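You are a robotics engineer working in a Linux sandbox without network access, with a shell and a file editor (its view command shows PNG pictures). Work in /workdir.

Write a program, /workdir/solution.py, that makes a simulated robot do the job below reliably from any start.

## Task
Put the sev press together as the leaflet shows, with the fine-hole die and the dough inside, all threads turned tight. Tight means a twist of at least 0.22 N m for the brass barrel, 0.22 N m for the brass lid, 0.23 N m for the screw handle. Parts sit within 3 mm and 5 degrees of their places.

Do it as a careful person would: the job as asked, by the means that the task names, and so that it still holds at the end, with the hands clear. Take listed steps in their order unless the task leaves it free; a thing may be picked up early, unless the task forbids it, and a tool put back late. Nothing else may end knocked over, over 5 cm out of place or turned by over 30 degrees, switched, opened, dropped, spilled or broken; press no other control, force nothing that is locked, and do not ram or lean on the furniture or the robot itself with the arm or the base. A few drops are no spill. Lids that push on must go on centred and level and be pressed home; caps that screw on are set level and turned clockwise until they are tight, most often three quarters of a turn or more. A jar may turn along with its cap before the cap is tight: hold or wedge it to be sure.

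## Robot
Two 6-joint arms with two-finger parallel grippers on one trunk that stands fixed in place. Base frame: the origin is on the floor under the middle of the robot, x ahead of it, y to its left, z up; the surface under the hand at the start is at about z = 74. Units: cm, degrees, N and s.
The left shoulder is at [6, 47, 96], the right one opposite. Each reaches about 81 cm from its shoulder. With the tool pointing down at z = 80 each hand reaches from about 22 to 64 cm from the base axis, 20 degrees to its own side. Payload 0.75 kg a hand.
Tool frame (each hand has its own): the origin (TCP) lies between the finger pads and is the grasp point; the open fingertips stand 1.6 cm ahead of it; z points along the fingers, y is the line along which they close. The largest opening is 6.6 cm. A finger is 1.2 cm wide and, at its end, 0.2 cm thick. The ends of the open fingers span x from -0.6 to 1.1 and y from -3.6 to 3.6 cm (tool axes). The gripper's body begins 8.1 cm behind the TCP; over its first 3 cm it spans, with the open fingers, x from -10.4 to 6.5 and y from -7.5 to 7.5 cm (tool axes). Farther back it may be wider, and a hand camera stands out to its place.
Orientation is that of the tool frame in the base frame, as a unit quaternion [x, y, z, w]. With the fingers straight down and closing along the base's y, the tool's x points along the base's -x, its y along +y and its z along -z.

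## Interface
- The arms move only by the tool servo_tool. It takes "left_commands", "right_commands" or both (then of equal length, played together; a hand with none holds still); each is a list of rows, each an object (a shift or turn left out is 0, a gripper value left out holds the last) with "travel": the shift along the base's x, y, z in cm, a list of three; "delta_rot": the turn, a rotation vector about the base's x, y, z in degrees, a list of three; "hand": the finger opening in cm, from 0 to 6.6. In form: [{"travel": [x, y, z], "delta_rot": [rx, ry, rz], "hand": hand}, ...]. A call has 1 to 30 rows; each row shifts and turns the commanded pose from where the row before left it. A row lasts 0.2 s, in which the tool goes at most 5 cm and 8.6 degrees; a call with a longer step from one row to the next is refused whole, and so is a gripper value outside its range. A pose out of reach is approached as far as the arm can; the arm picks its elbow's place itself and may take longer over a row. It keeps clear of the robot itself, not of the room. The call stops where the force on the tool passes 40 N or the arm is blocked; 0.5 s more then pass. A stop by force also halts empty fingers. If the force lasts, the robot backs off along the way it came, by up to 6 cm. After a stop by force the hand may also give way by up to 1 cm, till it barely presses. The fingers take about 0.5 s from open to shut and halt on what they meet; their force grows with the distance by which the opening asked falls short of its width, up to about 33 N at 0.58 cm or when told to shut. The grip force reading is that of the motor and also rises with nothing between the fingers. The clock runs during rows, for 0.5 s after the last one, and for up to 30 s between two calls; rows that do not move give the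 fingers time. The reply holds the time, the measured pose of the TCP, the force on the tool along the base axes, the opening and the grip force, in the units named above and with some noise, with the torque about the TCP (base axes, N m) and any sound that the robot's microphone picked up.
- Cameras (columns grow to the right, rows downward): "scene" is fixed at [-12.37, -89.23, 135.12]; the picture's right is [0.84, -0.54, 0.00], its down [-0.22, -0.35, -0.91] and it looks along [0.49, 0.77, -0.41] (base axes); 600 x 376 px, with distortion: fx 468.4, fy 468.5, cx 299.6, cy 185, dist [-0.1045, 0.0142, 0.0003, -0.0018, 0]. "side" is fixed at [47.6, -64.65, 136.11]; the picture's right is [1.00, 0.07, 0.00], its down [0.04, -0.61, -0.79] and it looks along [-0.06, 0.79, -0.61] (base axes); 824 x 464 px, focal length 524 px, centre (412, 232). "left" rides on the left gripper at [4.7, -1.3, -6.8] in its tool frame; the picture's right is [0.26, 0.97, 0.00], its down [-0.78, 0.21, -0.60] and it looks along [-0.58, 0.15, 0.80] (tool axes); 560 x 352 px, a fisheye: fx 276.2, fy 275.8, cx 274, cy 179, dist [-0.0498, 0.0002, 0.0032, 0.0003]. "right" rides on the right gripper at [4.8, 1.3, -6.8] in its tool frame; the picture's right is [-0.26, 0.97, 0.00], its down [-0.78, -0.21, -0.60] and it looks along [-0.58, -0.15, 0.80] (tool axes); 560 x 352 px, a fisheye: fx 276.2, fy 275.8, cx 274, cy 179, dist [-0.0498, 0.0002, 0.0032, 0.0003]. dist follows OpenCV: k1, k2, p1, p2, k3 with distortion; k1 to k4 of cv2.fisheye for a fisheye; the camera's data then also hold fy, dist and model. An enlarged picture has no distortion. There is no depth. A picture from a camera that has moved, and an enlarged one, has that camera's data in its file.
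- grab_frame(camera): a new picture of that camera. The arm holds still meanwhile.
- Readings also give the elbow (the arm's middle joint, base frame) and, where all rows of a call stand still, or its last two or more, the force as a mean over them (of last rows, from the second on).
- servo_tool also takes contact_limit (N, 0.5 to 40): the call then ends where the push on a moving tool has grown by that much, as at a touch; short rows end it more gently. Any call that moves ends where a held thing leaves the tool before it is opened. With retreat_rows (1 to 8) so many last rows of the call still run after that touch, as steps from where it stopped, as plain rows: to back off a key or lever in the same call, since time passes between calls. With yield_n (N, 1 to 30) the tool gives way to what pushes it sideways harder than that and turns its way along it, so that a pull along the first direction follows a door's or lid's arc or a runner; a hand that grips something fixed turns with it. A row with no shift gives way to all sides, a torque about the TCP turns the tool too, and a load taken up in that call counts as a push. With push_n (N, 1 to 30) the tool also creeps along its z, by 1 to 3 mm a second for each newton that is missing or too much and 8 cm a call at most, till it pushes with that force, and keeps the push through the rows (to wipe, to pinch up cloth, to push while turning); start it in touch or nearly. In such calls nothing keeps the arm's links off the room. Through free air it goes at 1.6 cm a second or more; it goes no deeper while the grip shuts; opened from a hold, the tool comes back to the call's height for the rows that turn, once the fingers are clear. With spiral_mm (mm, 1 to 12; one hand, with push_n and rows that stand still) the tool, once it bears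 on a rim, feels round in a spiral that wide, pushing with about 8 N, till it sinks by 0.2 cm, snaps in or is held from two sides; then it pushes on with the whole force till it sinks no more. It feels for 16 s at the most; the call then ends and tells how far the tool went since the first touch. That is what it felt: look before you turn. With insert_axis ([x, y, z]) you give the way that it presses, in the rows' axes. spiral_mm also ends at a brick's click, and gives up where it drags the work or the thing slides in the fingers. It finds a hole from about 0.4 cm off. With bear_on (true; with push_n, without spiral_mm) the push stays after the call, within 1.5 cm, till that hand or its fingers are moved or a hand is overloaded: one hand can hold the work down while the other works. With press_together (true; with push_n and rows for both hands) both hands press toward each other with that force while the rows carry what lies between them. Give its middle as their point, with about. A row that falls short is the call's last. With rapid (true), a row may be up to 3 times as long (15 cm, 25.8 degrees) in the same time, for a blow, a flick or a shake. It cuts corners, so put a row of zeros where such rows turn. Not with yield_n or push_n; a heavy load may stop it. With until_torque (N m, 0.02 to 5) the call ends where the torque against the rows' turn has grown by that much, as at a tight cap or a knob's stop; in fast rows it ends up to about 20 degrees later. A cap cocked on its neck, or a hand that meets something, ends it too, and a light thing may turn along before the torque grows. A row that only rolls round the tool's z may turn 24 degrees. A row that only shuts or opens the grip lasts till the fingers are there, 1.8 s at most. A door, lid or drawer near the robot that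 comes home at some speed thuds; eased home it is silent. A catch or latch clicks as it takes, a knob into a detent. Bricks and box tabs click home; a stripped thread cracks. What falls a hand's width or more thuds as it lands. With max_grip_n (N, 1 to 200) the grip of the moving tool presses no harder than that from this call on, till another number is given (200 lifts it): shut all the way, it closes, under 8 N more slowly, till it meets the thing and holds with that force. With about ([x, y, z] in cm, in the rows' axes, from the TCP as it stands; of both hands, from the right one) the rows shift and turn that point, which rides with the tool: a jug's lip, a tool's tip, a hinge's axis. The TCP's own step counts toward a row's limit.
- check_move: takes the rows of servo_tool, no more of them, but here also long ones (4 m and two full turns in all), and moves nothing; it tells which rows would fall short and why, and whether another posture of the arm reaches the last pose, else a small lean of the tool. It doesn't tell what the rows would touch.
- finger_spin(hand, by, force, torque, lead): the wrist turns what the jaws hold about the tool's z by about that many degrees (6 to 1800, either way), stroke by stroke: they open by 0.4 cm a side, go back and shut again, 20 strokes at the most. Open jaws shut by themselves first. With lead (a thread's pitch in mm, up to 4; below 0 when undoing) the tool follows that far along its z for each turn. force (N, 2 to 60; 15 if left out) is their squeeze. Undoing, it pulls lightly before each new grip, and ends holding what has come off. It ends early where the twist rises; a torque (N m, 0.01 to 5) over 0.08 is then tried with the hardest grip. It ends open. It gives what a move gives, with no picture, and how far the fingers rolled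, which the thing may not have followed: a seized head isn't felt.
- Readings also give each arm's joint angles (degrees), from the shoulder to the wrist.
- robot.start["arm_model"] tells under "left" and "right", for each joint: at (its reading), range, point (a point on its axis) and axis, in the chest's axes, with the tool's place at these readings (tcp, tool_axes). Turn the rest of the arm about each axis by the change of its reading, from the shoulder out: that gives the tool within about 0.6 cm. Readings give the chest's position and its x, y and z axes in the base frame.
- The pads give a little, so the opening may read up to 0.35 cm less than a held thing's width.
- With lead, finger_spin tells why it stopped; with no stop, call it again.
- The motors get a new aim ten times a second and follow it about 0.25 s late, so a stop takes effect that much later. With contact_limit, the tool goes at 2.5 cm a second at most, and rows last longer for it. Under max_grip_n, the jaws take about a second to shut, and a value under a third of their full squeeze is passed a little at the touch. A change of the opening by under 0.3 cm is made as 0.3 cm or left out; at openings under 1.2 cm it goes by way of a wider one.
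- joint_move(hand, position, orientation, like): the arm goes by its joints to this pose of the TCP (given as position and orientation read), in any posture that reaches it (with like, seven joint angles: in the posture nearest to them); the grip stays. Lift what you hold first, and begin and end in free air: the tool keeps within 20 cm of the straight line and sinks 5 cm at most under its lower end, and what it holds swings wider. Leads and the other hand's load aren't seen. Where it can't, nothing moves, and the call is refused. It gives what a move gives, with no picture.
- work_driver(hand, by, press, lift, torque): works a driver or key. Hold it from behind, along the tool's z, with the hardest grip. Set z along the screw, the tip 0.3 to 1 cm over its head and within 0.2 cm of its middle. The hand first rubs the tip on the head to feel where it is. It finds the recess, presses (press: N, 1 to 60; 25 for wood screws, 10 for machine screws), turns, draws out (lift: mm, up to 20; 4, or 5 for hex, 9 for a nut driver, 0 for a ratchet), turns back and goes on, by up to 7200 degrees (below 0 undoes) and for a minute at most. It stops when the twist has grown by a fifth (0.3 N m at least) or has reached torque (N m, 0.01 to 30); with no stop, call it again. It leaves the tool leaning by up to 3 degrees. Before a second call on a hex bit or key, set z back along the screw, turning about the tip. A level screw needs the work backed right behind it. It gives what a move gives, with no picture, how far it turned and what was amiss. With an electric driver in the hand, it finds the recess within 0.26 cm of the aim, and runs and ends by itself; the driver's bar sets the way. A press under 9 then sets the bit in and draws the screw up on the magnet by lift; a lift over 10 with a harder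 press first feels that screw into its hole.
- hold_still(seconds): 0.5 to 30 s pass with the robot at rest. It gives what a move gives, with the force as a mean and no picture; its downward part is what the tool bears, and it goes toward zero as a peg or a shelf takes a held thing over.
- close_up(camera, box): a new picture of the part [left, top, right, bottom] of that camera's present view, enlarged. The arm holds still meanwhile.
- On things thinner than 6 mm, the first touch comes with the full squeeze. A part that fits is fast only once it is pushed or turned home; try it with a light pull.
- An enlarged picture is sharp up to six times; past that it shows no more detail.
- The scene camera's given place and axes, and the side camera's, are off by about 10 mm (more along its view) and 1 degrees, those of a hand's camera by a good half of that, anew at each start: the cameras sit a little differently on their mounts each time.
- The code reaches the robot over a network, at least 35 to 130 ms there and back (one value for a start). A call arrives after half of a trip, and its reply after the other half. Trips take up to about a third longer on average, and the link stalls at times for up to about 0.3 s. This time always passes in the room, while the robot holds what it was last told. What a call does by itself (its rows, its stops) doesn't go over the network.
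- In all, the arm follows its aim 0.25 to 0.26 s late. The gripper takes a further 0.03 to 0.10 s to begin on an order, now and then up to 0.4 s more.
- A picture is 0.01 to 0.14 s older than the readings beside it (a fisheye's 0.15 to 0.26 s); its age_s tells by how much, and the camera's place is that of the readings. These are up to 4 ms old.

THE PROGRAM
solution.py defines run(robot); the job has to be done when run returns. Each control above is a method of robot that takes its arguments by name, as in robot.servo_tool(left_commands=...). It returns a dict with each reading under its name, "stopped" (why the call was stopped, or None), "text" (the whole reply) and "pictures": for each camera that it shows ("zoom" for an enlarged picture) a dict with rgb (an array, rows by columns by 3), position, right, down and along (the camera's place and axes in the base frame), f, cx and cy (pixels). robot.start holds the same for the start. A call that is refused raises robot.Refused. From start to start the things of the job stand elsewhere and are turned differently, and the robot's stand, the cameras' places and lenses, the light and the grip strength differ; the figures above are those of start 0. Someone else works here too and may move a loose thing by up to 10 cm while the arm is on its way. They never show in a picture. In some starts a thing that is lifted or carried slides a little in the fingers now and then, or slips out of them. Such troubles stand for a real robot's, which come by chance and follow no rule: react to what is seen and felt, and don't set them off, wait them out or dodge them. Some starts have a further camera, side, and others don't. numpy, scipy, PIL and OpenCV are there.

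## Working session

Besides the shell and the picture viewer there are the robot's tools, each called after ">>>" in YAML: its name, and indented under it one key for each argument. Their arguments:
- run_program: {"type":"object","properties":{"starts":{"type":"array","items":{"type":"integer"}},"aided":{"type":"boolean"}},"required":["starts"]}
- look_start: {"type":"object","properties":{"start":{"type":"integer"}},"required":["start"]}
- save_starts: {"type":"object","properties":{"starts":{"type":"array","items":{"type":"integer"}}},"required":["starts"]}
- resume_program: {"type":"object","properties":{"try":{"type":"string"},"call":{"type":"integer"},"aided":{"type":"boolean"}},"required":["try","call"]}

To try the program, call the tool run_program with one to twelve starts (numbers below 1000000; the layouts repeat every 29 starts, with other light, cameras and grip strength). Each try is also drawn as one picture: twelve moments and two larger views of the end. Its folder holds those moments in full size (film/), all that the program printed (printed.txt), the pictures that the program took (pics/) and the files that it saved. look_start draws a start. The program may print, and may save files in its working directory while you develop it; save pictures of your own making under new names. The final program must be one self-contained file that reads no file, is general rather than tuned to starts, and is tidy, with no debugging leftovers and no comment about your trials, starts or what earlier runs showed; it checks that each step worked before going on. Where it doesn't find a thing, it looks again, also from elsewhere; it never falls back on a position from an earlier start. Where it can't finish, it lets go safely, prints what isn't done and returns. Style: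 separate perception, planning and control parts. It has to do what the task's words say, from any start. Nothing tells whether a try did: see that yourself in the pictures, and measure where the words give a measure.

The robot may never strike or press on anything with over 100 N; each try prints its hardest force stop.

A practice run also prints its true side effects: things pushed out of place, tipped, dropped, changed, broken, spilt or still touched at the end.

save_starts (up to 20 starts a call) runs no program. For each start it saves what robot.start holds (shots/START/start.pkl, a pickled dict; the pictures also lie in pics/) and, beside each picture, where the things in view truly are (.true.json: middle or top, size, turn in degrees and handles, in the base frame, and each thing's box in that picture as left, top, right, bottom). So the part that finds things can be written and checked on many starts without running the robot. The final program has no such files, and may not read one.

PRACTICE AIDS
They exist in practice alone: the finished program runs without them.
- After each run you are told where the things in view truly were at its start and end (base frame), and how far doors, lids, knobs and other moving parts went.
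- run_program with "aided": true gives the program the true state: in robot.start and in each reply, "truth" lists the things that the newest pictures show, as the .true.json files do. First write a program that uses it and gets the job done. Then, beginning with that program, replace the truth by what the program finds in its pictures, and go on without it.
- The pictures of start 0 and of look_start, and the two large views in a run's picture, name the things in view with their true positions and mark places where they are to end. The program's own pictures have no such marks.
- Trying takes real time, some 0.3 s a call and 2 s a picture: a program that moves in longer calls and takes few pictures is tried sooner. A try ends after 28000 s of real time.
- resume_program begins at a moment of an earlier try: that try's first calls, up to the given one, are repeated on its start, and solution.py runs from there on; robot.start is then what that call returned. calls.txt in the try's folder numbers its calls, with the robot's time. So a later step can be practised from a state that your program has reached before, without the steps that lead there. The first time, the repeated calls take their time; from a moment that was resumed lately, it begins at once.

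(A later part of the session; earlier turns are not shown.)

```bash
cd /workdir; mkdir -p dev; cat > dev/tr.py <<'E'
import json,glob,sys
def truth(s):
    d={}
    for f in glob.glob(f'/workdir/shots/{s}/pics/*.true.json'):
        for t in json.load(open(f))['things']:
            d[t['name']]=t
    return d
if __name__=='__main__':
    names=sorted(truth(0))
    for n in names:
        print(n)
        for s in range(29):
            t=truth(s).get(n)
            if t: print('  ',s,t['centre'],t['size'],t['yaw'],t['tilt'],t['foot_top_z'], {k:v for k,v in t.items() if k not in('centre','size','yaw','tilt','foot_top_z','name','box')} or '')
            else: print('  ',s,None)
E
python3 dev/tr.py; for s in $(seq 0 28); do echo -n "$s:$(ls shots/$s/pics/*.png | wc -l) "; done
```

```text
barrel board
   0 [42.5, -12.0, 76.1] [19.0, 26.0, 4.2] -90.0 0 [74.0, 78.2] 
   1 [47.5, -32.0, 76.1] [19.0, 26.0, 4.2] -90.0 0 [74.0, 78.2] 
   2 [37.5, -27.0, 76.1] [19.0, 26.0, 4.2] -90.0 0 [74.0, 78.2] 
   3 [47.5, -17.0, 76.1] [19.0, 26.0, 4.2] -90.0 0 [74.0, 78.2] 
   4 [47.5, -22.0, 76.1] [19.0, 26.0, 4.2] -90.0 0 [74.0, 78.2] 
   5 [42.5, -32.7, 76.1] [19.0, 26.0, 4.2] -92.0 0 [74.0, 78.2] 
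   6 [42.5, -17.0, 76.1] [19.0, 26.0, 4.2] -90.0 0 [74.0, 78.2] 
   7 [37.5, -22.0, 76.1] [19.0, 26.0, 4.2] -90.0 0 [74.0, 78.2] 
   8 [42.1, -12.4, 76.1] [19.0, 26.0, 4.2] -91.0 0 [74.0, 78.2] 
   9 [37.5, -27.0, 76.1] [19.0, 26.0, 4.2] -90.0 0 [74.0, 78.2] 
   10 [47.5, -12.0, 76.1] [19.0, 26.0, 4.2] -90.0 0 [74.0, 78.2] 
   11 [37.5, -17.0, 76.1] [19.0, 26.0, 4.2] -90.0 0 [74.0, 78.2] 
   12 [42.5, -27.0, 76.1] [19.0, 26.0, 4.2] -90.0 0 [74.0, 78.2] 
   13 [47.5, -27.0, 76.1] [19.0, 26.0, 4.2] -90.0 0 [74.0, 78.2] 
   14 [42.5, -32.0, 76.1] [19.0, 26.0, 4.2] -90.0 0 [74.0, 78.2] 
   15 [47.2, -12.3, 76.1] [19.0, 26.0, 4.2] -87.0 0 [74.0, 78.2] 
   16 [37.5, -17.0, 76.1] [19.0, 26.0, 4.2] -90.0 0 [74.0, 78.2] 
   17 [37.5, -17.0, 76.1] [19.0, 26.0, 4.2] -90.0 0 [74.0, 78.2] 
   18 [37.3, -17.4, 76.1] [19.0, 26.0, 4.2] -88.0 0 [74.0, 78.2] 
   19 [51.8, -22.8, 76.1] [19.0, 26.0, 4.2] -89.0 0 [74.0, 78.2] 
   20 [37.5, -12.0, 76.1] [19.0, 26.0, 4.2] -90.0 0 [74.0, 78.2] 
   21 [47.5, -27.0, 76.1] [19.0, 26.0, 4.2] -90.0 0 [74.0, 78.2] 
   22 [37.5, -17.0, 76.1] [19.0, 26.0, 4.2] -90.0 0 [74.0, 78.2] 
   23 [42.8, -22.2, 76.1] [19.0, 26.0, 4.2] -93.0 0 [74.0, 78.2] 
   24 [37.2, -32.4, 76.1] [19.0, 26.0, 4.2] -89.0 0 [74.0, 78.2] 
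   25 [42.5, -22.0, 76.1] [19.0, 26.0, 4.2] -90.0 0 [74.0, 78.2] 
   26 [52.5, -22.0, 76.1] [19.0, 26.0, 4.2] -90.0 0 [74.0, 78.2] 
   27 [42.3, -27.1, 76.1] [19.0, 26.0, 4.2] -91.0 0 [74.0, 78.2] 
   28 [42.1, -27.4, 76.1] [19.0, 26.0, 4.2] -94.0 0 [74.0, 78.2] 
brass barrel
   0 [53.1, -23.4, 77.5] [6.4, 6.4, 8.6] 10.0 85 [73.7, 81.4] 
   1 [56.3, -23.8, 78.0] [6.4, 6.4, 8.6] 31.0 94 [74.5, 81.5] 
   2 [48.4, -35.0, 78.0] [6.4, 6.4, 8.6] -2.0 94 [74.4, 81.5] 
   3 [31.7, -2.4, 77.0] [6.4, 6.4, 8.6] 172.0 93 [72.8, 81.2] 
   4 [58.0, -35.8, 77.0] [6.4, 6.4, 8.6] -73.0 93 [73.2, 80.9] 
   5 [50.6, -28.9, 78.0] [6.4, 6.4, 8.6] -109.0 93 [74.6, 81.5] 
   6 [42.6, -31.7, 77.0] [6.4, 6.4, 8.6] -21.0 93 [73.6, 80.5] 
   7 [60.2, -31.3, 77.0] [6.4, 6.4, 8.6] 0.0 93 [72.8, 81.3] 
   8 [63.3, -14.0, 77.0] [6.4, 6.4, 8.6] 7.0 93 [72.5, 81.5] 
   9 [57.0, -47.9, 77.0] [6.4, 6.4, 8.6] 102.0 93 [72.3, 81.8] 
   10 [56.8, -11.9, 78.0] [6.4, 6.4, 8.6] 166.0 93 [74.6, 81.5] 
   11 [50.6, 0.9, 77.0] [6.4, 6.4, 8.6] 75.0 93 [73.6, 80.5] 
   12 [50.5, -14.4, 77.0] [6.4, 6.4, 8.6] 102.0 93 [72.3, 81.6] 
   13 [58.7, -21.2, 78.0] [6.4, 6.4, 8.6] -113.0 93 [74.6, 81.5] 
   14 [52.4, -41.3, 77.8] [6.4, 6.4, 8.6] -147.0 90 [74.6, 81.0] 
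   15 [34.8, 9.1, 77.0] [6.4, 6.4, 8.6] -179.0 93 [72.3, 81.8] 
   16 [52.5, -21.6, 77.5] [6.4, 6.4, 8.6] -100.0 85 [73.7, 81.4] 
   17 [49.7, -14.5, 77.7] [6.4, 6.4, 8.6] -58.0 90 [73.3, 82.2] 
   18 [50.7, -29.9, 77.0] [6.4, 6.4, 8.6] -124.0 93 [73.6, 80.5] 
   19 [50.4, -35.4, 77.6] [6.4, 6.4, 8.6] -87.0 101 [73.6, 81.5] 
   20 [55.9, -16.0, 77.0] [6.4, 6.4, 8.6] -114.0 93 [73.5, 80.6] 
   21 [58.1, -21.4, 78.0] [6.4, 6.4, 8.6] 15.0 94 [74.5, 81.5] 
   22 [49.7, -28.6, 77.0] [6.4, 6.4, 8.6] 113.0 93 [73.1, 81.0] 
   23 [48.5, -44.0, 77.0] [6.4, 6.4, 8.6] 54.0 93 [72.3, 81.8] 
   24 [45.1, -32.9, 78.0] [6.4, 6.4, 8.6] -139.0 93 [74.6, 81.5] 
   25 [55.3, -25.5, 77.8] [6.4, 6.4, 8.6] 125.0 90 [74.6, 81.0] 
   26 [37.0, -28.4, 77.0] [6.4, 6.4, 8.6] -160.0 93 [73.1, 80.9] 
   27 [57.5, -38.2, 77.0] [6.4, 6.4, 8.6] -69.0 93 [73.0, 81.1] 
   28 [36.6, -40.6, 77.5] [6.4, 6.4, 8.6] -139.0 100 [73.0, 82.0] 
brass lid
   0 [41.3, -16.5, 77.0] [6.4, 6.4, 4.0] -90.0 0 [75.0, 79.0] 
   1 [46.3, -36.5, 77.0] [6.4, 6.4, 4.0] -90.0 0 [75.0, 79.0] 
   2 [36.3, -31.5, 77.0] [6.4, 6.4, 4.0] -90.0 0 [75.0, 79.0] 
   3 [46.3, -21.5, 77.0] [6.4, 6.4, 4.0] -90.0 0 [75.0, 79.0] 
   4 [46.3, -26.5, 77.0] [6.4, 6.4, 4.0] -90.0 0 [75.0, 79.0] 
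   5 [41.2, -37.2, 77.0] [6.4, 6.4, 4.0] -92.0 0 [75.0, 79.0] 
   6 [41.3, -21.5, 77.0] [6.4, 6.4, 4.0] -90.0 0 [75.0, 79.0] 
   7 [36.3, -26.5, 77.0] [6.4, 6.4, 4.0] -90.0 0 [75.0, 79.0] 
   8 [40.8, -16.9, 77.0] [6.4, 6.4, 4.0] -91.0 0 [75.0, 79.0] 
   9 [36.3, -31.5, 77.0] [6.4, 6.4, 4.0] -90.0 0 [75.0, 79.0] 
   10 [46.3, -16.5, 77.0] [6.4, 6.4, 4.0] -90.0 0 [75.0, 79.0] 
   11 [36.3, -21.5, 77.0] [6.4, 6.4, 4.0] -90.0 0 [75.0, 79.0] 
   12 [41.3, -31.5, 77.0] [6.4, 6.4, 4.0] -90.0 0 [75.0, 79.0] 
   13 [46.3, -31.5, 77.0] [6.4, 6.4, 4.0] -90.0 0 [75.0, 79.0] 
   14 [41.3, -36.5, 77.0] [6.4, 6.4, 4.0] -90.0 0 [75.0, 79.0] 
   15 [46.2, -16.8, 77.0] [6.4, 6.4, 4.0] -87.0 0 [75.0, 79.0] 
   16 [36.3, -21.5, 77.0] [6.4, 6.4, 4.0] -90.0 0 [75.0, 79.0] 
   17 [36.3, -21.5, 77.0] [6.4, 6.4, 4.0] -90.0 0 [75.0, 79.0] 
   18 [36.3, -21.9, 77.0] [6.4, 6.4, 4.0] -88.0 0 [75.0, 79.0] 
   19 [50.6, -27.3, 77.0] [6.4, 6.4, 4.0] -89.0 0 [75.0, 79.0] 
   20 [36.3, -16.5, 77.0] [6.4, 6.4, 4.0] -90.0 0 [75.0, 79.0] 
   21 [46.3, -31.5, 77.0] [6.4, 6.4, 4.0] -90.0 0 [75.0, 79.0] 
   22 [36.3, -21.5, 77.0] [6.4, 6.4, 4.0] -90.0 0 [75.0, 79.0] 
   23 [41.3, -26.6, 77.0] [6.4, 6.4, 4.0] -93.0 0 [75.0, 79.0] 
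   24 [36.1, -36.9, 77.0] [6.4, 6.4, 4.0] -89.0 0 [75.0, 79.0] 
   25 [41.3, -26.5, 77.0] [6.4, 6.4, 4.0] -90.0 0 [75.0, 79.0] 
   26 [51.3, -26.5, 77.0] [6.4, 6.4, 4.0] -90.0 0 [75.0, 79.0] 
   27 [41.0, -31.6, 77.0] [6.4, 6.4, 4.0] -91.0 0 [75.0, 79.0] 
   28 [40.6, -31.8, 77.0] [6.4, 6.4, 4.0] -94.0 0 [75.0, 79.0] 
brass piston
   0 [42.0, -7.0, 76.7] [5.0, 5.0, 3.4] -90.0 0 [75.0, 78.4] 
   1 [47.0, -27.0, 76.7] [5.0, 5.0, 3.4] -90.0 0 [75.0, 78.4] 
   2 [37.0, -22.0, 76.7] [5.0, 5.0, 3.4] -90.0 0 [75.0, 78.4] 
   3 [47.0, -12.0, 76.7] [5.0, 5.0, 3.4] -90.0 0 [75.0, 78.4] 
   4 [47.0, -17.0, 76.7] [5.0, 5.0, 3.4] -90.0 0 [75.0, 78.4] 
   5 [42.2, -27.7, 76.7] [5.0, 5.0, 3.4] -92.0 0 [75.0, 78.4] 
   6 [42.0, -12.0, 76.7] [5.0, 5.0, 3.4] -90.0 0 [75.0, 78.4] 
   7 [37.0, -17.0, 76.7] [5.0, 5.0, 3.4] -90.0 0 [75.0, 78.4] 
   8 [41.7, -7.4, 76.7] [5.0, 5.0, 3.4] -91.0 0 [75.0, 78.4] 
   9 [37.0, -22.0, 76.7] [5.0, 5.0, 3.4] -90.0 0 [75.0, 78.4] 
   10 [47.0, -7.0, 76.7] [5.0, 5.0, 3.4] -90.0 0 [75.0, 78.4] 
   11 [37.0, -12.0, 76.7] [5.0, 5.0, 3.4] -90.0 0 [75.0, 78.4] 
   12 [42.0, -22.0, 76.7] [5.0, 5.0, 3.4] -90.0 0 [75.0, 78.4] 
   13 [47.0, -22.0, 76.7] [5.0, 5.0, 3.4] -90.0 0 [75.0, 78.4] 
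   14 [42.0, -27.0, 76.7] [5.0, 5.0, 3.4] -90.0 0 [75.0, 78.4] 
   15 [46.5, -7.3, 76.7] [5.0, 5.0, 3.4] -87.0 0 [75.0, 78.4] 
   16 [37.0, -12.0, 76.7] [5.0, 5.0, 3.4] -90.0 0 [75.0, 78.4] 
   17 [37.0, -12.0, 76.7] [5.0, 5.0, 3.4] -90.0 0 [75.0, 78.4] 
   18 [36.6, -12.4, 76.7] [5.0, 5.0, 3.4] -88.0 0 [75.0, 78.4] 
   19 [51.3, -17.8, 76.7] [5.0, 5.0, 3.4] -89.0 0 [75.0, 78.4] 
   20 [37.0, -7.0, 76.7] [5.0, 5.0, 3.4] -90.0 0 [75.0, 78.4] 
   21 [47.0, -22.0, 76.7] [5.0, 5.0, 3.4] -90.0 0 [75.0, 78.4] 
   22 [37.0, -12.0, 76.7] [5.0, 5.0, 3.4] -90.0 0 [75.0, 78.4] 
   23 [42.6, -17.1, 76.7] [5.0, 5.0, 3.4] -93.0 0 [75.0, 78.4] 
   24 [36.6, -27.4, 76.7] [5.0, 5.0, 3.4] -89.0 0 [75.0, 78.4] 
   25 [42.0, -17.0, 76.7] [5.0, 5.0, 3.4] -90.0 0 [75.0, 78.4] 
   26 [52.0, -17.0, 76.7] [5.0, 5.0, 3.4] -90.0 0 [75.0, 78.4] 
   27 [42.0, -22.1, 76.7] [5.0, 5.0, 3.4] -91.0 0 [75.0, 78.4] 
   28 [42.0, -22.4, 76.7] [5.0, 5.0, 3.4] -94.0 0 [75.0, 78.4] 
brass yoke
   0 [52.2, 36.8, 76.2] [17.9, 7.2, 2.4] -89.0 0 [75.0, 77.4] 
   1 [57.6, 18.4, 76.2] [17.9, 7.2, 2.4] -87.0 0 [75.0, 77.4] 
   2 [40.2, 15.2, 76.2] [17.9, 7.2, 2.4] -175.0 0 [75.0, 77.4] 
   3 [65.0, 40.0, 76.0] [17.9, 7.2, 2.4] -154.0 6 [73.8, 78.1] 
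   4 [59.5, 29.0, 76.2] [17.9, 7.2, 2.4] -90.0 0 [75.0, 77.4] 
   5 [53.4, 18.4, 76.2] [17.9, 7.2, 2.4] -89.0 0 [75.0, 77.4] 
   6 [54.5, 34.0, 76.2] [17.9, 7.2, 2.4] -90.0 0 [75.0, 77.4] 
   7 [55.7, 35.3, 75.9] [17.9, 7.2, 2.4] -68.0 9 [73.6, 78.2] 
   8 [54.5, 37.1, 76.2] [17.9, 7.2, 2.4] 91.0 0 [75.0, 77.4] 
   9 [44.6, 15.7, 76.2] [17.9, 7.2, 2.4] -5.0 0 [75.0, 77.4] 
   10 [57.3, 36.7, 76.2] [17.9, 7.2, 2.4] -90.0 0 [75.0, 77.4] 
   11 [49.7, 34.3, 76.2] [17.9, 7.2, 2.4] -90.0 0 [75.0, 77.4] 
   12 [52.3, 23.3, 76.2] [17.9, 7.2, 2.4] -95.0 0 [75.0, 77.4] 
   13 [60.9, 32.2, 76.2] [17.9, 7.2, 2.4] -103.0 0 [75.0, 77.4] 
   14 [52.4, 18.2, 76.2] [17.9, 7.2, 2.4] -93.0 0 [75.0, 77.4] 
   15 [64.1, 47.9, 75.9] [17.9, 7.2, 2.4] -48.0 8 [73.7, 78.2] 
   16 [49.8, 33.9, 76.2] [17.9, 7.2, 2.4] -89.0 0 [75.0, 77.4] 
   17 [51.5, 44.2, 76.2] [17.9, 7.2, 2.4] -104.0 0 [75.0, 77.4] 
   18 [51.7, 41.0, 76.2] [17.9, 7.2, 2.4] -108.0 0 [75.0, 77.4] 
   19 [65.2, 38.8, 76.2] [17.9, 7.2, 2.4] 94.0 0 [75.0, 77.4] 
   20 [50.3, 46.2, 76.2] [17.9, 7.2, 2.4] 99.0 0 [75.0, 77.4] 
   21 [58.5, 23.5, 76.2] [17.9, 7.2, 2.4] -83.0 0 [75.0, 77.4] 
   22 [49.5, 34.0, 76.2] [17.9, 7.2, 2.4] -90.0 0 [75.0, 77.4] 
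   23 [54.5, 29.0, 76.2] [17.9, 7.2, 2.4] -90.0 0 [75.0, 77.4] 
   24 [50.3, 19.1, 76.2] [17.9, 7.2, 2.4] -90.0 0 [75.0, 77.4] 
   25 [55.0, 34.5, 76.2] [17.9, 7.2, 2.4] 88.0 0 [75.0, 77.4] 
   26 [68.6, 32.6, 76.0] [17.9, 7.2, 2.4] 172.0 5 [74.0, 78.1] 
   27 [59.4, 31.1, 75.9] [17.9, 7.2, 2.4] -73.0 12 [73.4, 78.4] 
   28 [53.0, 24.3, 76.2] [17.9, 7.2, 2.4] -82.0 0 [75.0, 77.4] 
catch dish
   0 [40.6, 40.1, 76.3] [11.8, 11.8, 2.7] -89.0 0 [75.0, 77.7] 
   1 [45.9, 21.4, 76.3] [11.8, 11.8, 2.7] -87.0 0 [75.0, 77.7] 
   2 [38.0, 27.5, 76.3] [11.8, 11.8, 2.7] -90.0 0 [75.0, 77.7] 
   3 [47.2, 36.9, 76.3] [11.8, 11.8, 2.7] -93.0 0 [75.0, 77.7] 
   4 [48.0, 32.5, 76.3] [11.8, 11.8, 2.7] -90.0 0 [75.0, 77.7] 
   5 [41.9, 21.8, 76.3] [11.8, 11.8, 2.7] -89.0 0 [75.0, 77.7] 
   6 [43.0, 37.5, 76.3] [11.8, 11.8, 2.7] -90.0 0 [75.0, 77.7] 
   7 [38.0, 32.5, 76.3] [11.8, 11.8, 2.7] -90.0 0 [75.0, 77.7] 
   8 [42.1, 42.8, 76.3] [11.8, 11.8, 2.7] -85.0 0 [75.0, 77.7] 
   9 [38.0, 27.5, 76.3] [11.8, 11.8, 2.7] -90.0 0 [75.0, 77.7] 
   10 [45.7, 40.1, 76.3] [11.8, 11.8, 2.7] -90.0 0 [75.0, 77.7] 
   11 [38.2, 37.7, 76.3] [11.8, 11.8, 2.7] -90.0 0 [75.0, 77.7] 
   12 [41.1, 27.8, 76.3] [11.8, 11.8, 2.7] -95.0 0 [75.0, 77.7] 
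   13 [47.7, 26.0, 76.3] [11.8, 11.8, 2.7] -89.0 0 [75.0, 77.7] 
   14 [41.1, 22.4, 76.3] [11.8, 11.8, 2.7] -93.0 0 [75.0, 77.7] 
   15 [47.2, 41.9, 76.3] [11.8, 11.8, 2.7] -83.0 0 [75.0, 77.7] 
   16 [38.2, 37.2, 76.3] [11.8, 11.8, 2.7] -89.0 0 [75.0, 77.7] 
   17 [37.4, 37.3, 76.3] [11.8, 11.8, 2.7] -85.0 0 [75.0, 77.7] 
   18 [36.9, 37.4, 76.3] [11.8, 11.8, 2.7] -91.0 0 [75.0, 77.7] 
   19 [53.3, 32.0, 76.3] [11.8, 11.8, 2.7] -90.0 0 [75.0, 77.7] 
   20 [36.0, 42.5, 76.3] [11.8, 11.8, 2.7] -89.0 0 [75.0, 77.7] 
   21 [46.7, 25.6, 76.3] [11.8, 11.8, 2.7] -83.0 0 [75.0, 77.7] 
   22 [38.0, 37.5, 76.3] [11.8, 11.8, 2.7] -90.0 0 [75.0, 77.7] 
   23 [43.0, 32.5, 76.3] [11.8, 11.8, 2.7] -90.0 0 [75.0, 77.7] 
   24 [38.8, 22.6, 76.3] [11.8, 11.8, 2.7] -90.0 0 [75.0, 77.7] 
   25 [41.1, 32.3, 76.3] [11.8, 11.8, 2.7] -89.0 0 [75.0, 77.7] 
   26 [51.3, 32.2, 76.3] [11.8, 11.8, 2.7] -92.0 0 [75.0, 77.7] 
   27 [42.1, 27.1, 76.3] [11.8, 11.8, 2.7] -93.0 0 [75.0, 77.7] 
   28 [41.1, 26.1, 76.3] [11.8, 11.8, 2.7] -82.0 0 [75.0, 77.7] 
die board
   0 [41.2, 36.6, 74.5] [22.0, 30.0, 1.0] -89.0 0 [74.0, 75.0] 
   1 [46.6, 17.9, 74.5] [22.0, 30.0, 1.0] -87.0 0 [74.0, 75.0] 
   2 [38.5, 24.0, 74.5] [22.0, 30.0, 1.0] -90.0 0 [74.0, 75.0] 
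   3 [47.5, 33.4, 74.5] [22.0, 30.0, 1.0] -93.0 0 [74.0, 75.0] 
   4 [48.5, 29.0, 74.5] [22.0, 30.0, 1.0] -90.0 0 [74.0, 75.0] 
   5 [42.4, 18.3, 74.5] [22.0, 30.0, 1.0] -89.0 0 [74.0, 75.0] 
   6 [43.5, 34.0, 74.5] [22.0, 30.0, 1.0] -90.0 0 [74.0, 75.0] 
   7 [38.5, 29.0, 74.5] [22.0, 30.0, 1.0] -90.0 0 [74.0, 75.0] 
   8 [42.9, 39.4, 74.5] [22.0, 30.0, 1.0] -85.0 0 [74.0, 75.0] 
   9 [38.5, 24.0, 74.5] [22.0, 30.0, 1.0] -90.0 0 [74.0, 75.0] 
   10 [46.3, 36.6, 74.5] [22.0, 30.0, 1.0] -90.0 0 [74.0, 75.0] 
   11 [38.7, 34.2, 74.5] [22.0, 30.0, 1.0] -90.0 0 [74.0, 75.0] 
   12 [41.3, 24.2, 74.5] [22.0, 30.0, 1.0] -95.0 0 [74.0, 75.0] 
   13 [48.3, 22.5, 74.5] [22.0, 30.0, 1.0] -89.0 0 [74.0, 75.0] 
   14 [41.4, 18.8, 74.5] [22.0, 30.0, 1.0] -93.0 0 [74.0, 75.0] 
   15 [48.1, 38.5, 74.5] [22.0, 30.0, 1.0] -83.0 0 [74.0, 75.0] 
   16 [38.8, 33.8, 74.5] [22.0, 30.0, 1.0] -89.0 0 [74.0, 75.0] 
   17 [38.2, 33.8, 74.5] [22.0, 30.0, 1.0] -85.0 0 [74.0, 75.0] 
   18 [37.4, 33.9, 74.5] [22.0, 30.0, 1.0] -91.0 0 [74.0, 75.0] 
   19 [53.8, 28.5, 74.5] [22.0, 30.0, 1.0] -90.0 0 [74.0, 75.0] 
   20 [36.6, 39.0, 74.5] [22.0, 30.0, 1.0] -89.0 0 [74.0, 75.0] 
   21 [47.6, 22.2, 74.5] [22.0, 30.0, 1.0] -83.0 0 [74.0, 75.0] 
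   22 [38.5, 34.0, 74.5] [22.0, 30.0, 1.0] -90.0 0 [74.0, 75.0] 
   23 [43.5, 29.0, 74.5] [22.0, 30.0, 1.0] -90.0 0 [74.0, 75.0] 
   24 [39.3, 19.1, 74.5] [22.0, 30.0, 1.0] -90.0 0 [74.0, 75.0] 
   25 [41.6, 28.8, 74.5] [22.0, 30.0, 1.0] -89.0 0 [74.0, 75.0] 
   26 [51.7, 28.7, 74.5] [22.0, 30.0, 1.0] -92.0 0 [74.0, 75.0] 
   27 [42.4, 23.6, 74.5] [22.0, 30.0, 1.0] -93.0 0 [74.0, 75.0] 
   28 [42.1, 22.7, 74.5] [22.0, 30.0, 1.0] -82.0 0 [74.0, 75.0] 
dough roll
   0 [54.5, -6.0, 77.8] [4.2, 4.2, 5.6] -77.0 0 [75.0, 80.6] 
   1 [47.1, -46.1, 76.8] [4.2, 4.2, 5.6] 21.0 0 [74.0, 79.6] 
   2 [49.8, -24.3, 77.8] [4.2, 4.2, 5.6] -5.0 0 [75.0, 80.6] 
   3 [34.6, -23.6, 77.8] [4.2, 4.2, 5.6] -24.0 0 [75.0, 80.6] 
   4 [32.2, -24.2, 76.8] [4.2, 4.2, 5.6] -16.0 0 [74.0, 79.6] 
   5 [55.5, -4.3, 76.8] [4.2, 4.2, 5.6] -49.0 0 [74.0, 79.6] 
   6 [27.3, 0.2, 76.8] [4.2, 4.2, 5.6] 77.0 0 [74.0, 79.6] 
   7 [38.7, -33.8, 76.8] [4.2, 4.2, 5.6] 28.0 0 [74.0, 79.6] 
   8 [28.3, 13.3, 76.8] [4.2, 4.2, 5.6] -154.0 0 [74.0, 79.6] 
   9 [45.6, -41.1, 76.8] [4.2, 4.2, 5.6] -127.0 0 [74.0, 79.6] 
   10 [55.6, -25.6, 76.8] [4.2, 4.2, 5.6] -98.0 0 [74.0, 79.6] 
   11 [22.1, -2.1, 76.8] [4.2, 4.2, 5.6] -59.0 0 [74.0, 79.6] 
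   12 [26.4, -14.4, 76.8] [4.2, 4.2, 5.6] -11.0 0 [74.0, 79.6] 
   13 [59.3, -12.3, 76.8] [4.2, 4.2, 5.6] 67.0 0 [74.0, 79.6] 
   14 [58.3, -18.6, 76.1] [4.2, 4.2, 5.6] 178.0 90 [73.1, 79.1] 
   15 [55.2, 3.0, 76.7] [4.2, 4.2, 5.6] 154.0 69 [73.0, 80.4] 
   16 [51.3, 18.1, 76.8] [4.2, 4.2, 5.6] -126.0 0 [74.0, 79.6] 
   17 [50.5, -2.2, 76.8] [4.2, 4.2, 5.6] -137.0 0 [74.0, 79.6] 
   18 [49.7, -13.8, 77.8] [4.2, 4.2, 5.6] -180.0 0 [75.0, 80.6] 
   19 [39.8, -13.6, 77.8] [4.2, 4.2, 5.6] -66.0 0 [75.0, 80.6] 
   20 [49.6, -5.6, 77.8] [4.2, 4.2, 5.6] 70.0 0 [75.0, 80.6] 
   21 [54.0, -41.0, 76.8] [4.2, 4.2, 5.6] 127.0 0 [74.0, 79.6] 
   22 [49.6, 7.3, 76.8] [4.2, 4.2, 5.6] -9.0 0 [74.0, 79.6] 
   23 [55.0, -5.0, 76.8] [4.2, 4.2, 5.6] -43.0 0 [74.0, 79.6] 
   24 [45.7, -43.9, 76.8] [4.2, 4.2, 5.6] 26.0 0 [74.0, 79.6] 
   25 [26.6, 2.2, 76.8] [4.2, 4.2, 5.6] -175.0 0 [74.0, 79.6] 
   26 [60.9, -34.5, 76.8] [4.2, 4.2, 5.6] 176.0 0 [74.0, 79.6] 
   27 [50.2, -20.7, 77.8] [4.2, 4.2, 5.6] 69.0 0 [75.0, 80.6] 
   28 [53.4, -25.5, 77.8] [4.2, 4.2, 5.6] -177.0 0 [75.0, 80.6] 
fine-hole die
   0 [25.7, 24.5, 75.4] [5.0, 5.0, 1.4] 64.0 17 [73.9, 76.9] 
   1 [47.3, 11.0, 75.7] [5.0, 5.0, 1.4] 177.0 0 [75.0, 76.4] 
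   2 [29.3, 39.6, 74.7] [5.0, 5.0, 1.4] -139.0 0 [74.0, 75.4] 
   3 [42.4, 23.1, 75.7] [5.0, 5.0, 1.4] 66.0 0 [75.0, 76.4] 
   4 [34.0, 8.9, 74.7] [5.0, 5.0, 1.4] 3.0 0 [74.0, 75.4] 
   5 [41.8, 11.4, 75.7] [5.0, 5.0, 1.4] -157.0 0 [75.0, 76.4] 
   6 [32.1, 47.2, 75.2] [5.0, 5.0, 1.4] -167.0 13 [73.9, 76.6] 
   7 [26.0, 6.2, 74.7] [5.0, 5.0, 1.4] 124.0 0 [74.0, 75.4] 
   8 [40.3, 28.5, 75.7] [5.0, 5.0, 1.4] 15.0 0 [75.0, 76.4] 
   9 [27.1, 7.5, 74.7] [5.0, 5.0, 1.4] 125.0 0 [74.0, 75.4] 
   10 [33.6, 20.3, 74.7] [5.0, 5.0, 1.4] -147.0 0 [74.0, 75.4] 
   11 [27.8, 21.2, 75.2] [5.0, 5.0, 1.4] 55.0 13 [73.8, 76.7] 
   12 [28.8, 37.5, 75.4] [5.0, 5.0, 1.4] -174.0 17 [73.9, 76.9] 
   13 [31.9, 26.7, 75.4] [5.0, 5.0, 1.4] 28.0 16 [73.8, 76.9] 
   14 [40.6, 8.3, 75.7] [5.0, 5.0, 1.4] 179.0 0 [75.0, 76.4] 
   15 [60.8, 31.5, 75.7] [5.0, 5.0, 1.4] -33.0 0 [75.0, 76.4] 
   16 [22.1, 43.0, 75.3] [5.0, 5.0, 1.4] -167.0 15 [73.9, 76.7] 
   17 [43.7, 23.8, 75.7] [5.0, 5.0, 1.4] -50.0 0 [75.0, 76.4] 
   18 [21.9, 42.5, 75.5] [5.0, 5.0, 1.4] 94.0 20 [73.9, 77.1] 
   19 [53.5, 16.9, 75.5] [5.0, 5.0, 1.4] 55.0 20 [73.7, 77.4] 
   20 [24.6, 26.2, 75.3] [5.0, 5.0, 1.4] 42.0 15 [73.7, 76.9] 
   21 [39.6, 39.4, 74.7] [5.0, 5.0, 1.4] -90.0 0 [74.0, 75.4] 
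   22 [24.0, 47.6, 74.7] [5.0, 5.0, 1.4] 55.0 0 [74.0, 75.4] 
   23 [42.3, 19.9, 75.7] [5.0, 5.0, 1.4] 79.0 0 [75.0, 76.4] 
   24 [23.2, 27.0, 75.4] [5.0, 5.0, 1.4] -13.0 17 [73.8, 77.0] 
   25 [36.8, 17.2, 75.6] [5.0, 5.0, 1.4] 172.0 21 [73.8, 77.3] 
   26 [36.9, 43.5, 74.7] [5.0, 5.0, 1.4] -120.0 0 [74.0, 75.4] 
   27 [30.9, 4.7, 74.7] [5.0, 5.0, 1.4] -16.0 0 [74.0, 75.4] 
   28 [37.6, 15.5, 75.7] [5.0, 5.0, 1.4] -171.0 0 [75.0, 76.4] 
leaflet
   0 [75.2, 14.8, 87.3] [42.0, 19.3, 26.5] -91.0 0 [74.0, 100.5] 
   1 None
   2 [66.0, -3.1, 87.3] [42.0, 19.3, 26.5] -86.0 0 [74.0, 100.5] 
   3 None
   4 None
   5 None
   6 [70.4, 10.1, 87.3] [42.0, 19.3, 26.5] -91.0 0 [74.0, 100.5] 
   7 [69.7, 1.7, 87.3] [42.0, 19.3, 26.5] -81.0 0 [74.0, 100.5] 
   8 [72.5, 16.8, 87.3] [42.0, 19.3, 26.5] -86.0 0 [74.0, 100.5] 
   9 None
   10 [77.6, 15.3, 87.3] [42.0, 19.3, 26.5] -94.0 0 [74.0, 100.5] 
   11 [68.5, 6.0, 87.3] [42.0, 19.3, 26.5] -90.0 0 [74.0, 100.5] 
   12 None
   13 None
   14 [74.1, -3.8, 87.3] [42.0, 19.3, 26.5] -81.0 0 [74.0, 100.5] 
   15 None
   16 [68.4, 11.3, 87.3] [42.0, 19.3, 26.5] -92.0 0 [74.0, 100.5] 
   17 [68.1, 6.3, 87.3] [42.0, 19.3, 26.5] -86.0 0 [74.0, 100.5] 
   18 [65.9, 7.0, 87.3] [42.0, 19.3, 26.5] -84.0 0 [74.0, 100.5] 
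   19 None
   20 [65.5, 13.0, 87.3] [42.0, 19.3, 26.5] -90.0 0 [74.0, 100.5] 
   21 None
   22 [68.1, 11.9, 87.3] [42.0, 19.3, 26.5] -86.0 0 [74.0, 100.5] 
   23 [73.8, 5.6, 87.3] [42.0, 19.3, 26.5] -83.0 0 [74.0, 100.5] 
   24 None
   25 None
   26 None
   27 [70.6, -2.6, 87.3] [42.0, 19.3, 26.5] -91.0 0 [74.0, 100.5] 
   28 [73.5, -2.1, 87.3] [42.0, 19.3, 26.5] -81.0 0 [74.0, 100.5] 
press stand
   0 [46.2, 11.8, 77.2] [19.0, 12.5, 6.4] -67.0 0 [74.0, 80.4] 
   1 [50.7, -5.9, 77.2] [19.0, 12.5, 6.4] -95.0 0 [74.0, 80.4] 
   2 [40.3, -1.2, 77.2] [19.0, 12.5, 6.4] -84.0 0 [74.0, 80.4] 
   3 [48.5, 8.0, 77.2] [19.0, 12.5, 6.4] -90.0 0 [74.0, 80.4] 
   4 [48.6, 5.1, 77.2] [19.0, 12.5, 6.4] -83.0 0 [74.0, 80.4] 
   5 [43.2, -4.9, 77.2] [19.0, 12.5, 6.4] -84.0 0 [74.0, 80.4] 
   6 [43.7, 9.5, 77.2] [19.0, 12.5, 6.4] -111.0 0 [74.0, 80.4] 
   7 [39.4, 5.5, 77.2] [19.0, 12.5, 6.4] -84.0 0 [74.0, 80.4] 
   8 [47.3, 12.3, 77.2] [19.0, 12.5, 6.4] -121.0 0 [74.0, 80.4] 
   9 [41.4, -3.4, 77.2] [19.0, 12.5, 6.4] -101.0 0 [74.0, 80.4] 
   10 [45.7, 11.8, 77.2] [19.0, 12.5, 6.4] -90.0 0 [74.0, 80.4] 
   11 [37.8, 5.9, 77.2] [19.0, 12.5, 6.4] -89.0 0 [74.0, 80.4] 
   12 [43.6, 0.1, 77.2] [19.0, 12.5, 6.4] -83.0 0 [74.0, 80.4] 
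   13 [47.7, -1.3, 77.2] [19.0, 12.5, 6.4] -89.0 0 [74.0, 80.4] 
   14 [44.9, -8.2, 77.2] [19.0, 12.5, 6.4] -86.0 0 [74.0, 80.4] 
   15 [50.2, 14.3, 77.2] [19.0, 12.5, 6.4] -89.0 0 [74.0, 80.4] 
   16 [38.5, 8.0, 77.2] [19.0, 12.5, 6.4] -90.0 0 [74.0, 80.4] 
   17 [35.2, 5.3, 77.2] [19.0, 12.5, 6.4] -87.0 0 [74.0, 80.4] 
   18 [35.9, 7.4, 77.2] [19.0, 12.5, 6.4] -83.0 0 [74.0, 80.4] 
   19 [56.0, -0.4, 77.2] [19.0, 12.5, 6.4] -87.0 0 [74.0, 80.4] 
   20 [39.8, 14.1, 77.2] [19.0, 12.5, 6.4] -99.0 0 [74.0, 80.4] 
   21 [51.7, -3.1, 77.2] [19.0, 12.5, 6.4] -102.0 0 [74.0, 80.4] 
   22 [37.9, 10.7, 77.2] [19.0, 12.5, 6.4] -84.0 0 [74.0, 80.4] 
   23 [42.7, 0.6, 77.2] [19.0, 12.5, 6.4] -98.0 0 [74.0, 80.4] 
   24 [36.4, -5.0, 77.2] [19.0, 12.5, 6.4] -71.0 0 [74.0, 80.4] 
   25 [40.9, 1.5, 77.2] [19.0, 12.5, 6.4] -106.0 0 [74.0, 80.4] 
   26 [56.8, 0.6, 77.2] [19.0, 12.5, 6.4] -96.0 0 [74.0, 80.4] 
   27 [44.0, -2.2, 77.2] [19.0, 12.5, 6.4] -91.0 0 [74.0, 80.4] 
   28 [40.0, -2.6, 77.2] [19.0, 12.5, 6.4] -102.0 0 [74.0, 80.4] 
screw handle
   0 [58.7, -13.8, 74.9] [10.0, 2.4, 7.8] -16.0 83 [72.6, 77.3] 
   1 [33.9, -15.3, 75.2] [10.0, 2.4, 7.8] 41.0 90 [74.0, 76.4] 
   2 [42.4, -14.3, 76.0] [10.0, 2.4, 7.8] -173.0 83 [74.3, 77.6] 
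   3 [36.2, 7.7, 75.2] [10.0, 2.4, 7.8] -18.0 90 [74.0, 76.4] 
   4 [35.1, -9.0, 75.2] [10.0, 2.4, 7.8] -94.0 90 [74.0, 76.4] 
   5 [32.8, -7.7, 75.2] [10.0, 2.4, 7.8] -136.0 90 [74.0, 76.4] 
   6 [26.1, -12.4, 75.0] [10.0, 2.4, 7.8] 145.0 83 [72.5, 77.4] 
   7 [50.2, -16.5, 76.2] [10.0, 2.4, 7.8] -120.0 90 [75.0, 77.4] 
   8 [29.1, -19.7, 75.5] [10.0, 2.4, 7.8] -119.0 95 [73.7, 77.3] 
   9 [22.7, -19.0, 75.0] [10.0, 2.4, 7.8] 7.0 82 [72.5, 77.5] 
   10 [40.6, -6.6, 76.2] [10.0, 2.4, 7.8] -54.0 90 [75.0, 77.4] 
   11 [51.9, -19.5, 76.2] [10.0, 2.4, 7.8] -56.0 90 [75.0, 77.4] 
   12 [30.4, -33.6, 75.6] [10.0, 2.4, 7.8] -74.0 97 [74.0, 77.2] 
   13 [45.5, -40.8, 75.2] [10.0, 2.4, 7.8] 16.0 90 [74.0, 76.4] 
   14 [31.2, -12.7, 75.2] [10.0, 2.4, 7.8] 65.0 90 [74.0, 76.4] 
   15 [33.9, -19.5, 75.5] [10.0, 2.4, 7.8] -162.0 91 [73.4, 77.5] 
   16 [26.5, -7.7, 75.5] [10.0, 2.4, 7.8] 162.0 95 [74.0, 77.1] 
   17 [27.1, 7.4, 75.5] [10.0, 2.4, 7.8] -74.0 95 [74.0, 77.1] 
   18 [27.2, -24.3, 76.2] [10.0, 2.4, 7.8] -105.0 90 [75.0, 77.4] 
   19 [40.2, 3.0, 75.2] [10.0, 2.4, 7.8] -24.0 90 [73.4, 77.0] 
   20 [30.4, -3.3, 75.6] [10.0, 2.4, 7.8] -145.0 96 [73.3, 77.9] 
   21 [34.8, 3.3, 75.2] [10.0, 2.4, 7.8] -6.0 90 [74.0, 76.4] 
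   22 [28.4, 2.7, 75.2] [10.0, 2.4, 7.8] -104.0 90 [74.0, 76.4] 
   23 [40.1, -34.8, 75.2] [10.0, 2.4, 7.8] 37.0 90 [73.4, 77.0] 
   24 [25.9, -27.9, 76.2] [10.0, 2.4, 7.8] 120.0 90 [75.0, 77.4] 
   25 [50.9, -1.1, 75.2] [10.0, 2.4, 7.8] 44.0 90 [74.0, 76.4] 
   26 [42.4, -15.8, 76.2] [10.0, 2.4, 7.8] -81.0 90 [75.0, 77.4] 
   27 [31.7, -13.6, 75.2] [10.0, 2.4, 7.8] 110.0 90 [73.4, 77.0] 
   28 [25.1, -27.3, 75.1] [10.0, 2.4, 7.8] 103.0 89 [73.2, 77.0] 
star die
   0 [29.5, 32.4, 75.7] [5.0, 5.0, 1.4] -89.0 0 [75.0, 76.4] 
   1 [35.0, 13.4, 75.7] [5.0, 5.0, 1.4] -87.0 0 [75.0, 76.4] 
   2 [26.7, 20.0, 75.7] [5.0, 5.0, 1.4] -90.0 0 [75.0, 76.4] 
   3 [35.5, 30.0, 75.7] [5.0, 5.0, 1.4] -93.0 0 [75.0, 76.4] 
   4 [36.7, 25.0, 75.7] [5.0, 5.0, 1.4] -90.0 0 [75.0, 76.4] 
   5 [30.6, 14.2, 75.7] [5.0, 5.0, 1.4] -89.0 0 [75.0, 76.4] 
   6 [31.7, 30.0, 75.7] [5.0, 5.0, 1.4] -90.0 0 [75.0, 76.4] 
   7 [26.7, 25.0, 75.7] [5.0, 5.0, 1.4] -90.0 0 [75.0, 76.4] 
   8 [31.5, 34.4, 75.7] [5.0, 5.0, 1.4] -85.0 0 [75.0, 76.4] 
   9 [26.7, 20.0, 75.7] [5.0, 5.0, 1.4] -90.0 0 [75.0, 76.4] 
   10 [34.5, 32.5, 75.7] [5.0, 5.0, 1.4] -90.0 0 [75.0, 76.4] 
   11 [26.9, 30.2, 75.7] [5.0, 5.0, 1.4] -90.0 0 [75.0, 76.4] 
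   12 [29.2, 21.3, 75.7] [5.0, 5.0, 1.4] -95.0 0 [75.0, 76.4] 
   13 [36.6, 18.3, 75.7] [5.0, 5.0, 1.4] -89.0 0 [75.0, 76.4] 
   14 [29.4, 15.5, 75.7] [5.0, 5.0, 1.4] -93.0 0 [75.0, 76.4] 
   15 [36.9, 33.1, 75.7] [5.0, 5.0, 1.4] -83.0 0 [75.0, 76.4] 
   16 [27.0, 29.6, 75.7] [5.0, 5.0, 1.4] -89.0 0 [75.0, 76.4] 
   17 [26.8, 28.8, 75.7] [5.0, 5.0, 1.4] -85.0 0 [75.0, 76.4] 
   18 [25.5, 30.1, 75.7] [5.0, 5.0, 1.4] -91.0 0 [75.0, 76.4] 
   19 [42.0, 24.5, 75.7] [5.0, 5.0, 1.4] -90.0 0 [75.0, 76.4] 
   20 [24.9, 34.7, 75.7] [5.0, 5.0, 1.4] -89.0 0 [75.0, 76.4] 
   21 [36.4, 16.8, 75.7] [5.0, 5.0, 1.4] -83.0 0 [75.0, 76.4] 
   22 [26.7, 30.0, 75.7] [5.0, 5.0, 1.4] -90.0 0 [75.0, 76.4] 
   23 [31.7, 25.0, 75.7] [5.0, 5.0, 1.4] -90.0 0 [75.0, 76.4] 
   24 [27.5, 15.0, 75.7] [5.0, 5.0, 1.4] -90.0 0 [75.0, 76.4] 
   25 [29.9, 24.6, 75.7] [5.0, 5.0, 1.4] -89.0 0 [75.0, 76.4] 
   26 [39.8, 25.0, 75.7] [5.0, 5.0, 1.4] -92.0 0 [75.0, 76.4] 
   27 [30.4, 20.3, 75.7] [5.0, 5.0, 1.4] -93.0 0 [75.0, 76.4] 
   28 [31.0, 17.0, 75.7] [5.0, 5.0, 1.4] -82.0 0 [75.0, 76.4] 
0:4 1:4 2:4 3:4 4:4 5:4 6:4 7:4 8:4 9:4 10:4 11:4 12:4 13:4 14:4 15:4 16:4 17:4 18:4 19:4 20:4 21:4 22:4 23:4 24:4 25:4 26:4 27:4 28:4 
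```

```bash
cd /workdir; cat > dev/mont.py <<'E'
import sys
from PIL import Image, ImageDraw
def mont(files,out,cols=3,scale=1.0,labels=None):
    ims=[Image.open(f).convert('RGB') if isinstance(f,str) else Image.fromarray(f) for f in files]
    w=max(i.width for i in ims); h=max(i.height for i in ims)
    w=int(w*scale);h=int(h*scale)
    rows=(len(ims)+cols-1)//cols
    M=Image.new('RGB',(cols*w,rows*h))
    for k,i in enumerate(ims):
        i=i.resize((int(i.width*scale),int(i.height*scale)),Image.LANCZOS)
        ImageDraw.Draw(i).text((3,3),labels[k] if labels else (files[k][-30:] if isinstance(files[k],str) else str(k)),fill=(255,0,255))
        M.paste(i,((k%cols)*w,(k//cols)*h))
    M.save(out)
if __name__=='__main__':
    mont(sys.argv[4:],sys.argv[1],int(sys.argv[2]),float(sys.argv[3]))
E
python3 dev/mont.py /tmp/m1.png 3 0.8 $(for s in 0 1 2 3 4 5 6 7 8 9 10 11; do echo shots/$s/pics/000_side.png; done)
python3 dev/mont.py /tmp/m2.png 3 1 $(for s in 0 1 2 3 4 5 6 7 8 9 10 11; do echo shots/$s/pics/000_scene.png; done)
cat > solution.py <<'E'
def run(robot):
    robot.close_up(camera='scene', box=[285,90,420,215])
    robot.close_up(camera='side', box=[520,60,720,330])
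    robot.close_up(camera='side', box=[320,130,500,230])
    robot.close_up(camera='side', box=[380,180,500,290])
    robot.close_up(camera='side', box=[300,280,450,400])
    robot.close_up(camera='side', box=[430,270,560,445])
    robot.close_up(camera='left', box=[90,190,320,352])
    r=robot.close_up(camera='right', box=[180,20,380,240])
    print({k:v for k,v in r.items() if k!='pictures'})
    for c,p in r['pictures'].items(): print(c,{kk:(vv if kk!='rgb' else vv.shape) for kk,vv in p.items()})
E
```

```text
(no output)
```

>>> run_program:
  starts: [0]
  aided: true

```text
start 0: the program ran to its end; ended at 1 s after 8 calls; force stops 0; side effects: none; picture: runs/004_start0/film.png
truly, at the start (base frame, cm): press stand middle [46.2, 11.8, 77.2], turned -67.0 degrees; catch dish middle [40.6, 40.1, 76.3], turned -89.0 degrees; brass yoke middle [52.2, 36.8, 76.2], turned -89.0 degrees; fine-hole die middle [25.7, 24.5, 75.4], turned 64.0 degrees; dough roll middle [54.5, -6.0, 77.8], turned -77.0 degrees; brass piston middle [42.0, -7.0, 76.7], turned -90.0 degrees; brass barrel middle [53.1, -23.4, 77.5], turned 10.0 degrees; brass lid middle [41.3, -16.5, 77.0], turned -90.0 degrees; screw handle middle [58.7, -13.8, 74.9], turned -16.0 degrees; star die middle [29.5, 32.4, 75.7], turned -89.0 degrees; die board middle [41.2, 36.6, 74.5], turned -89.0 degrees; barrel board middle [42.5, -12.0, 76.1], turned -90.0 degrees; leaflet middle [75.2, 14.8, 87.3], turned -91.0 degrees
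truly, at the end (base frame, cm): press stand middle [46.2, 11.8, 77.2], turned -67.0 degrees; catch dish middle [40.6, 40.1, 76.3], turned -89.0 degrees; brass yoke middle [52.2, 36.8, 76.2], turned -89.0 degrees; fine-hole die middle [25.7, 24.5, 75.4], turned 64.0 degrees; dough roll middle [54.5, -6.0, 77.8], turned -77.0 degrees; brass piston middle [42.0, -7.0, 76.7], turned -90.0 degrees; brass barrel middle [53.1, -23.4, 77.5], turned 10.0 degrees; brass lid middle [41.3, -16.5, 77.0], turned -90.0 degrees; screw handle middle [58.7, -13.8, 74.9], turned -16.0 degrees; star die middle [29.5, 32.4, 75.7], turned -89.0 degrees; barrel board middle [42.5, -12.0, 76.1], turned -90.0 degrees; die board middle [41.2, 36.6, 74.5], turned -89.0 degrees; leaflet middle [75.2, 14.8, 87.3], turned -91.0 degrees
{'stopped': None, 'text': '2.12 times; it has an f, cx and cy of its own', '2.12 times; it has an f, cx and cy of its own': '', 'truth': [{'name': 'press stand', 'centre': [46.2, 11.8, 77.2], 'size': [19.0, 12.5, 6.4], 'yaw': -67.0, 'tilt': 0, 'foot_top_z': [74.0, 80.4]}, {'name': 'catch dish', 'centre': [40.6, 40.1, 76.3], 'size': [11.8, 11.8, 2.7], 'yaw': -89.0, 'tilt': 0, 'foot_top_z': [75.0, 77.7]}, {'name': 'brass yoke', 'centre': [52.2, 36.8, 76.2], 'size': [17.9, 7.2, 2.4], 'yaw': -89.0, 'tilt': 0, 'foot_top_z': [75.0, 77.4]}, {'name': 'fine-hole die', 'centre': [25.7, 24.5, 75.4], 'size': [5.0, 5.0, 1.4], 'yaw': 64.0, 'tilt': 17, 'foot_top_z': [73.9, 76.9]}, {'name': 'dough roll', 'centre': [54.5, -6.0, 77.8], 'size': [4.2, 4.2, 5.6], 'yaw': -77.0, 'tilt': 0, 'foot_top_z': [75.0, 80.6]}, {'name': 'brass piston', 'centre': [42.0, -7.0, 76.7], 'size': [5.0, 5.0, 3.4], 'yaw': -90.0, 'tilt': 0, 'foot_top_z': [75.0, 78.4]}, {'name': 'brass barrel', 'centre': [53.1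, -23.4, 77.5], 'size': [6.4, 6.4, 8.6], 'yaw': 10.0, 'tilt': 85, 'foot_top_z': [73.7, 81.4]}, {'name': 'brass lid', 'centre': [41.3, -16.5, 77.0], 'size': [6.4, 6.4, 4.0], 'yaw': -90.0, 'tilt': 0, 'foot_top_z': [75.0, 79.0]}, {'name': 'screw handle', 'centre': [58.7, -13.8, 74.9], 'size': [10.0, 2.4, 7.8], 'yaw': -16.0, 'tilt': 83, 'foot_top_z': [72.6, 77.3]}, {'name': 'star die', 'centre': [29.5, 32.4, 75.7], 'size': [5.0, 5.0, 1.4], 'yaw': -89.0, 'tilt': 0, 'foot_top_z': [75.0, 76.4]}, {'name': 'barrel board', 'centre': [42.5, -12.0, 76.1], 'size': [19.0, 26.0, 4.2], 'yaw': -90.0, 'tilt': 0, 'foot_top_z': [74.0, 78.2]}, {'name': 'die board', 'centre': [41.2, 36.6, 74.5], 'size': [22.0, 30.0, 1.0], 'yaw': -89.0, 'tilt': 0, 'foot_top_z': [74.0, 75.0]}, {'name': 'leaflet', 'centre': [75.2, 14.8, 87.3], 'size': [42.0, 19.3, 26.5], 'yaw': -91.0, 'tilt': 0, 'foot_top_z': [74.0, 100.5]}]}
zoom {'position': array([ 29.33,  -7.68, 110.02]), 'right': array([ 0.2485,  0.9684, -0.0203]), 'down': array([ 0.7859, -0.1893,  0.5886]), 'along': array([ 0.5662, -0.1623, -0.8082]), 'f': 586.3, 'cx': 262.1, 'cy': 419.2, 'age_s': 0.193, 'rgb': (560, 560, 3)}
```

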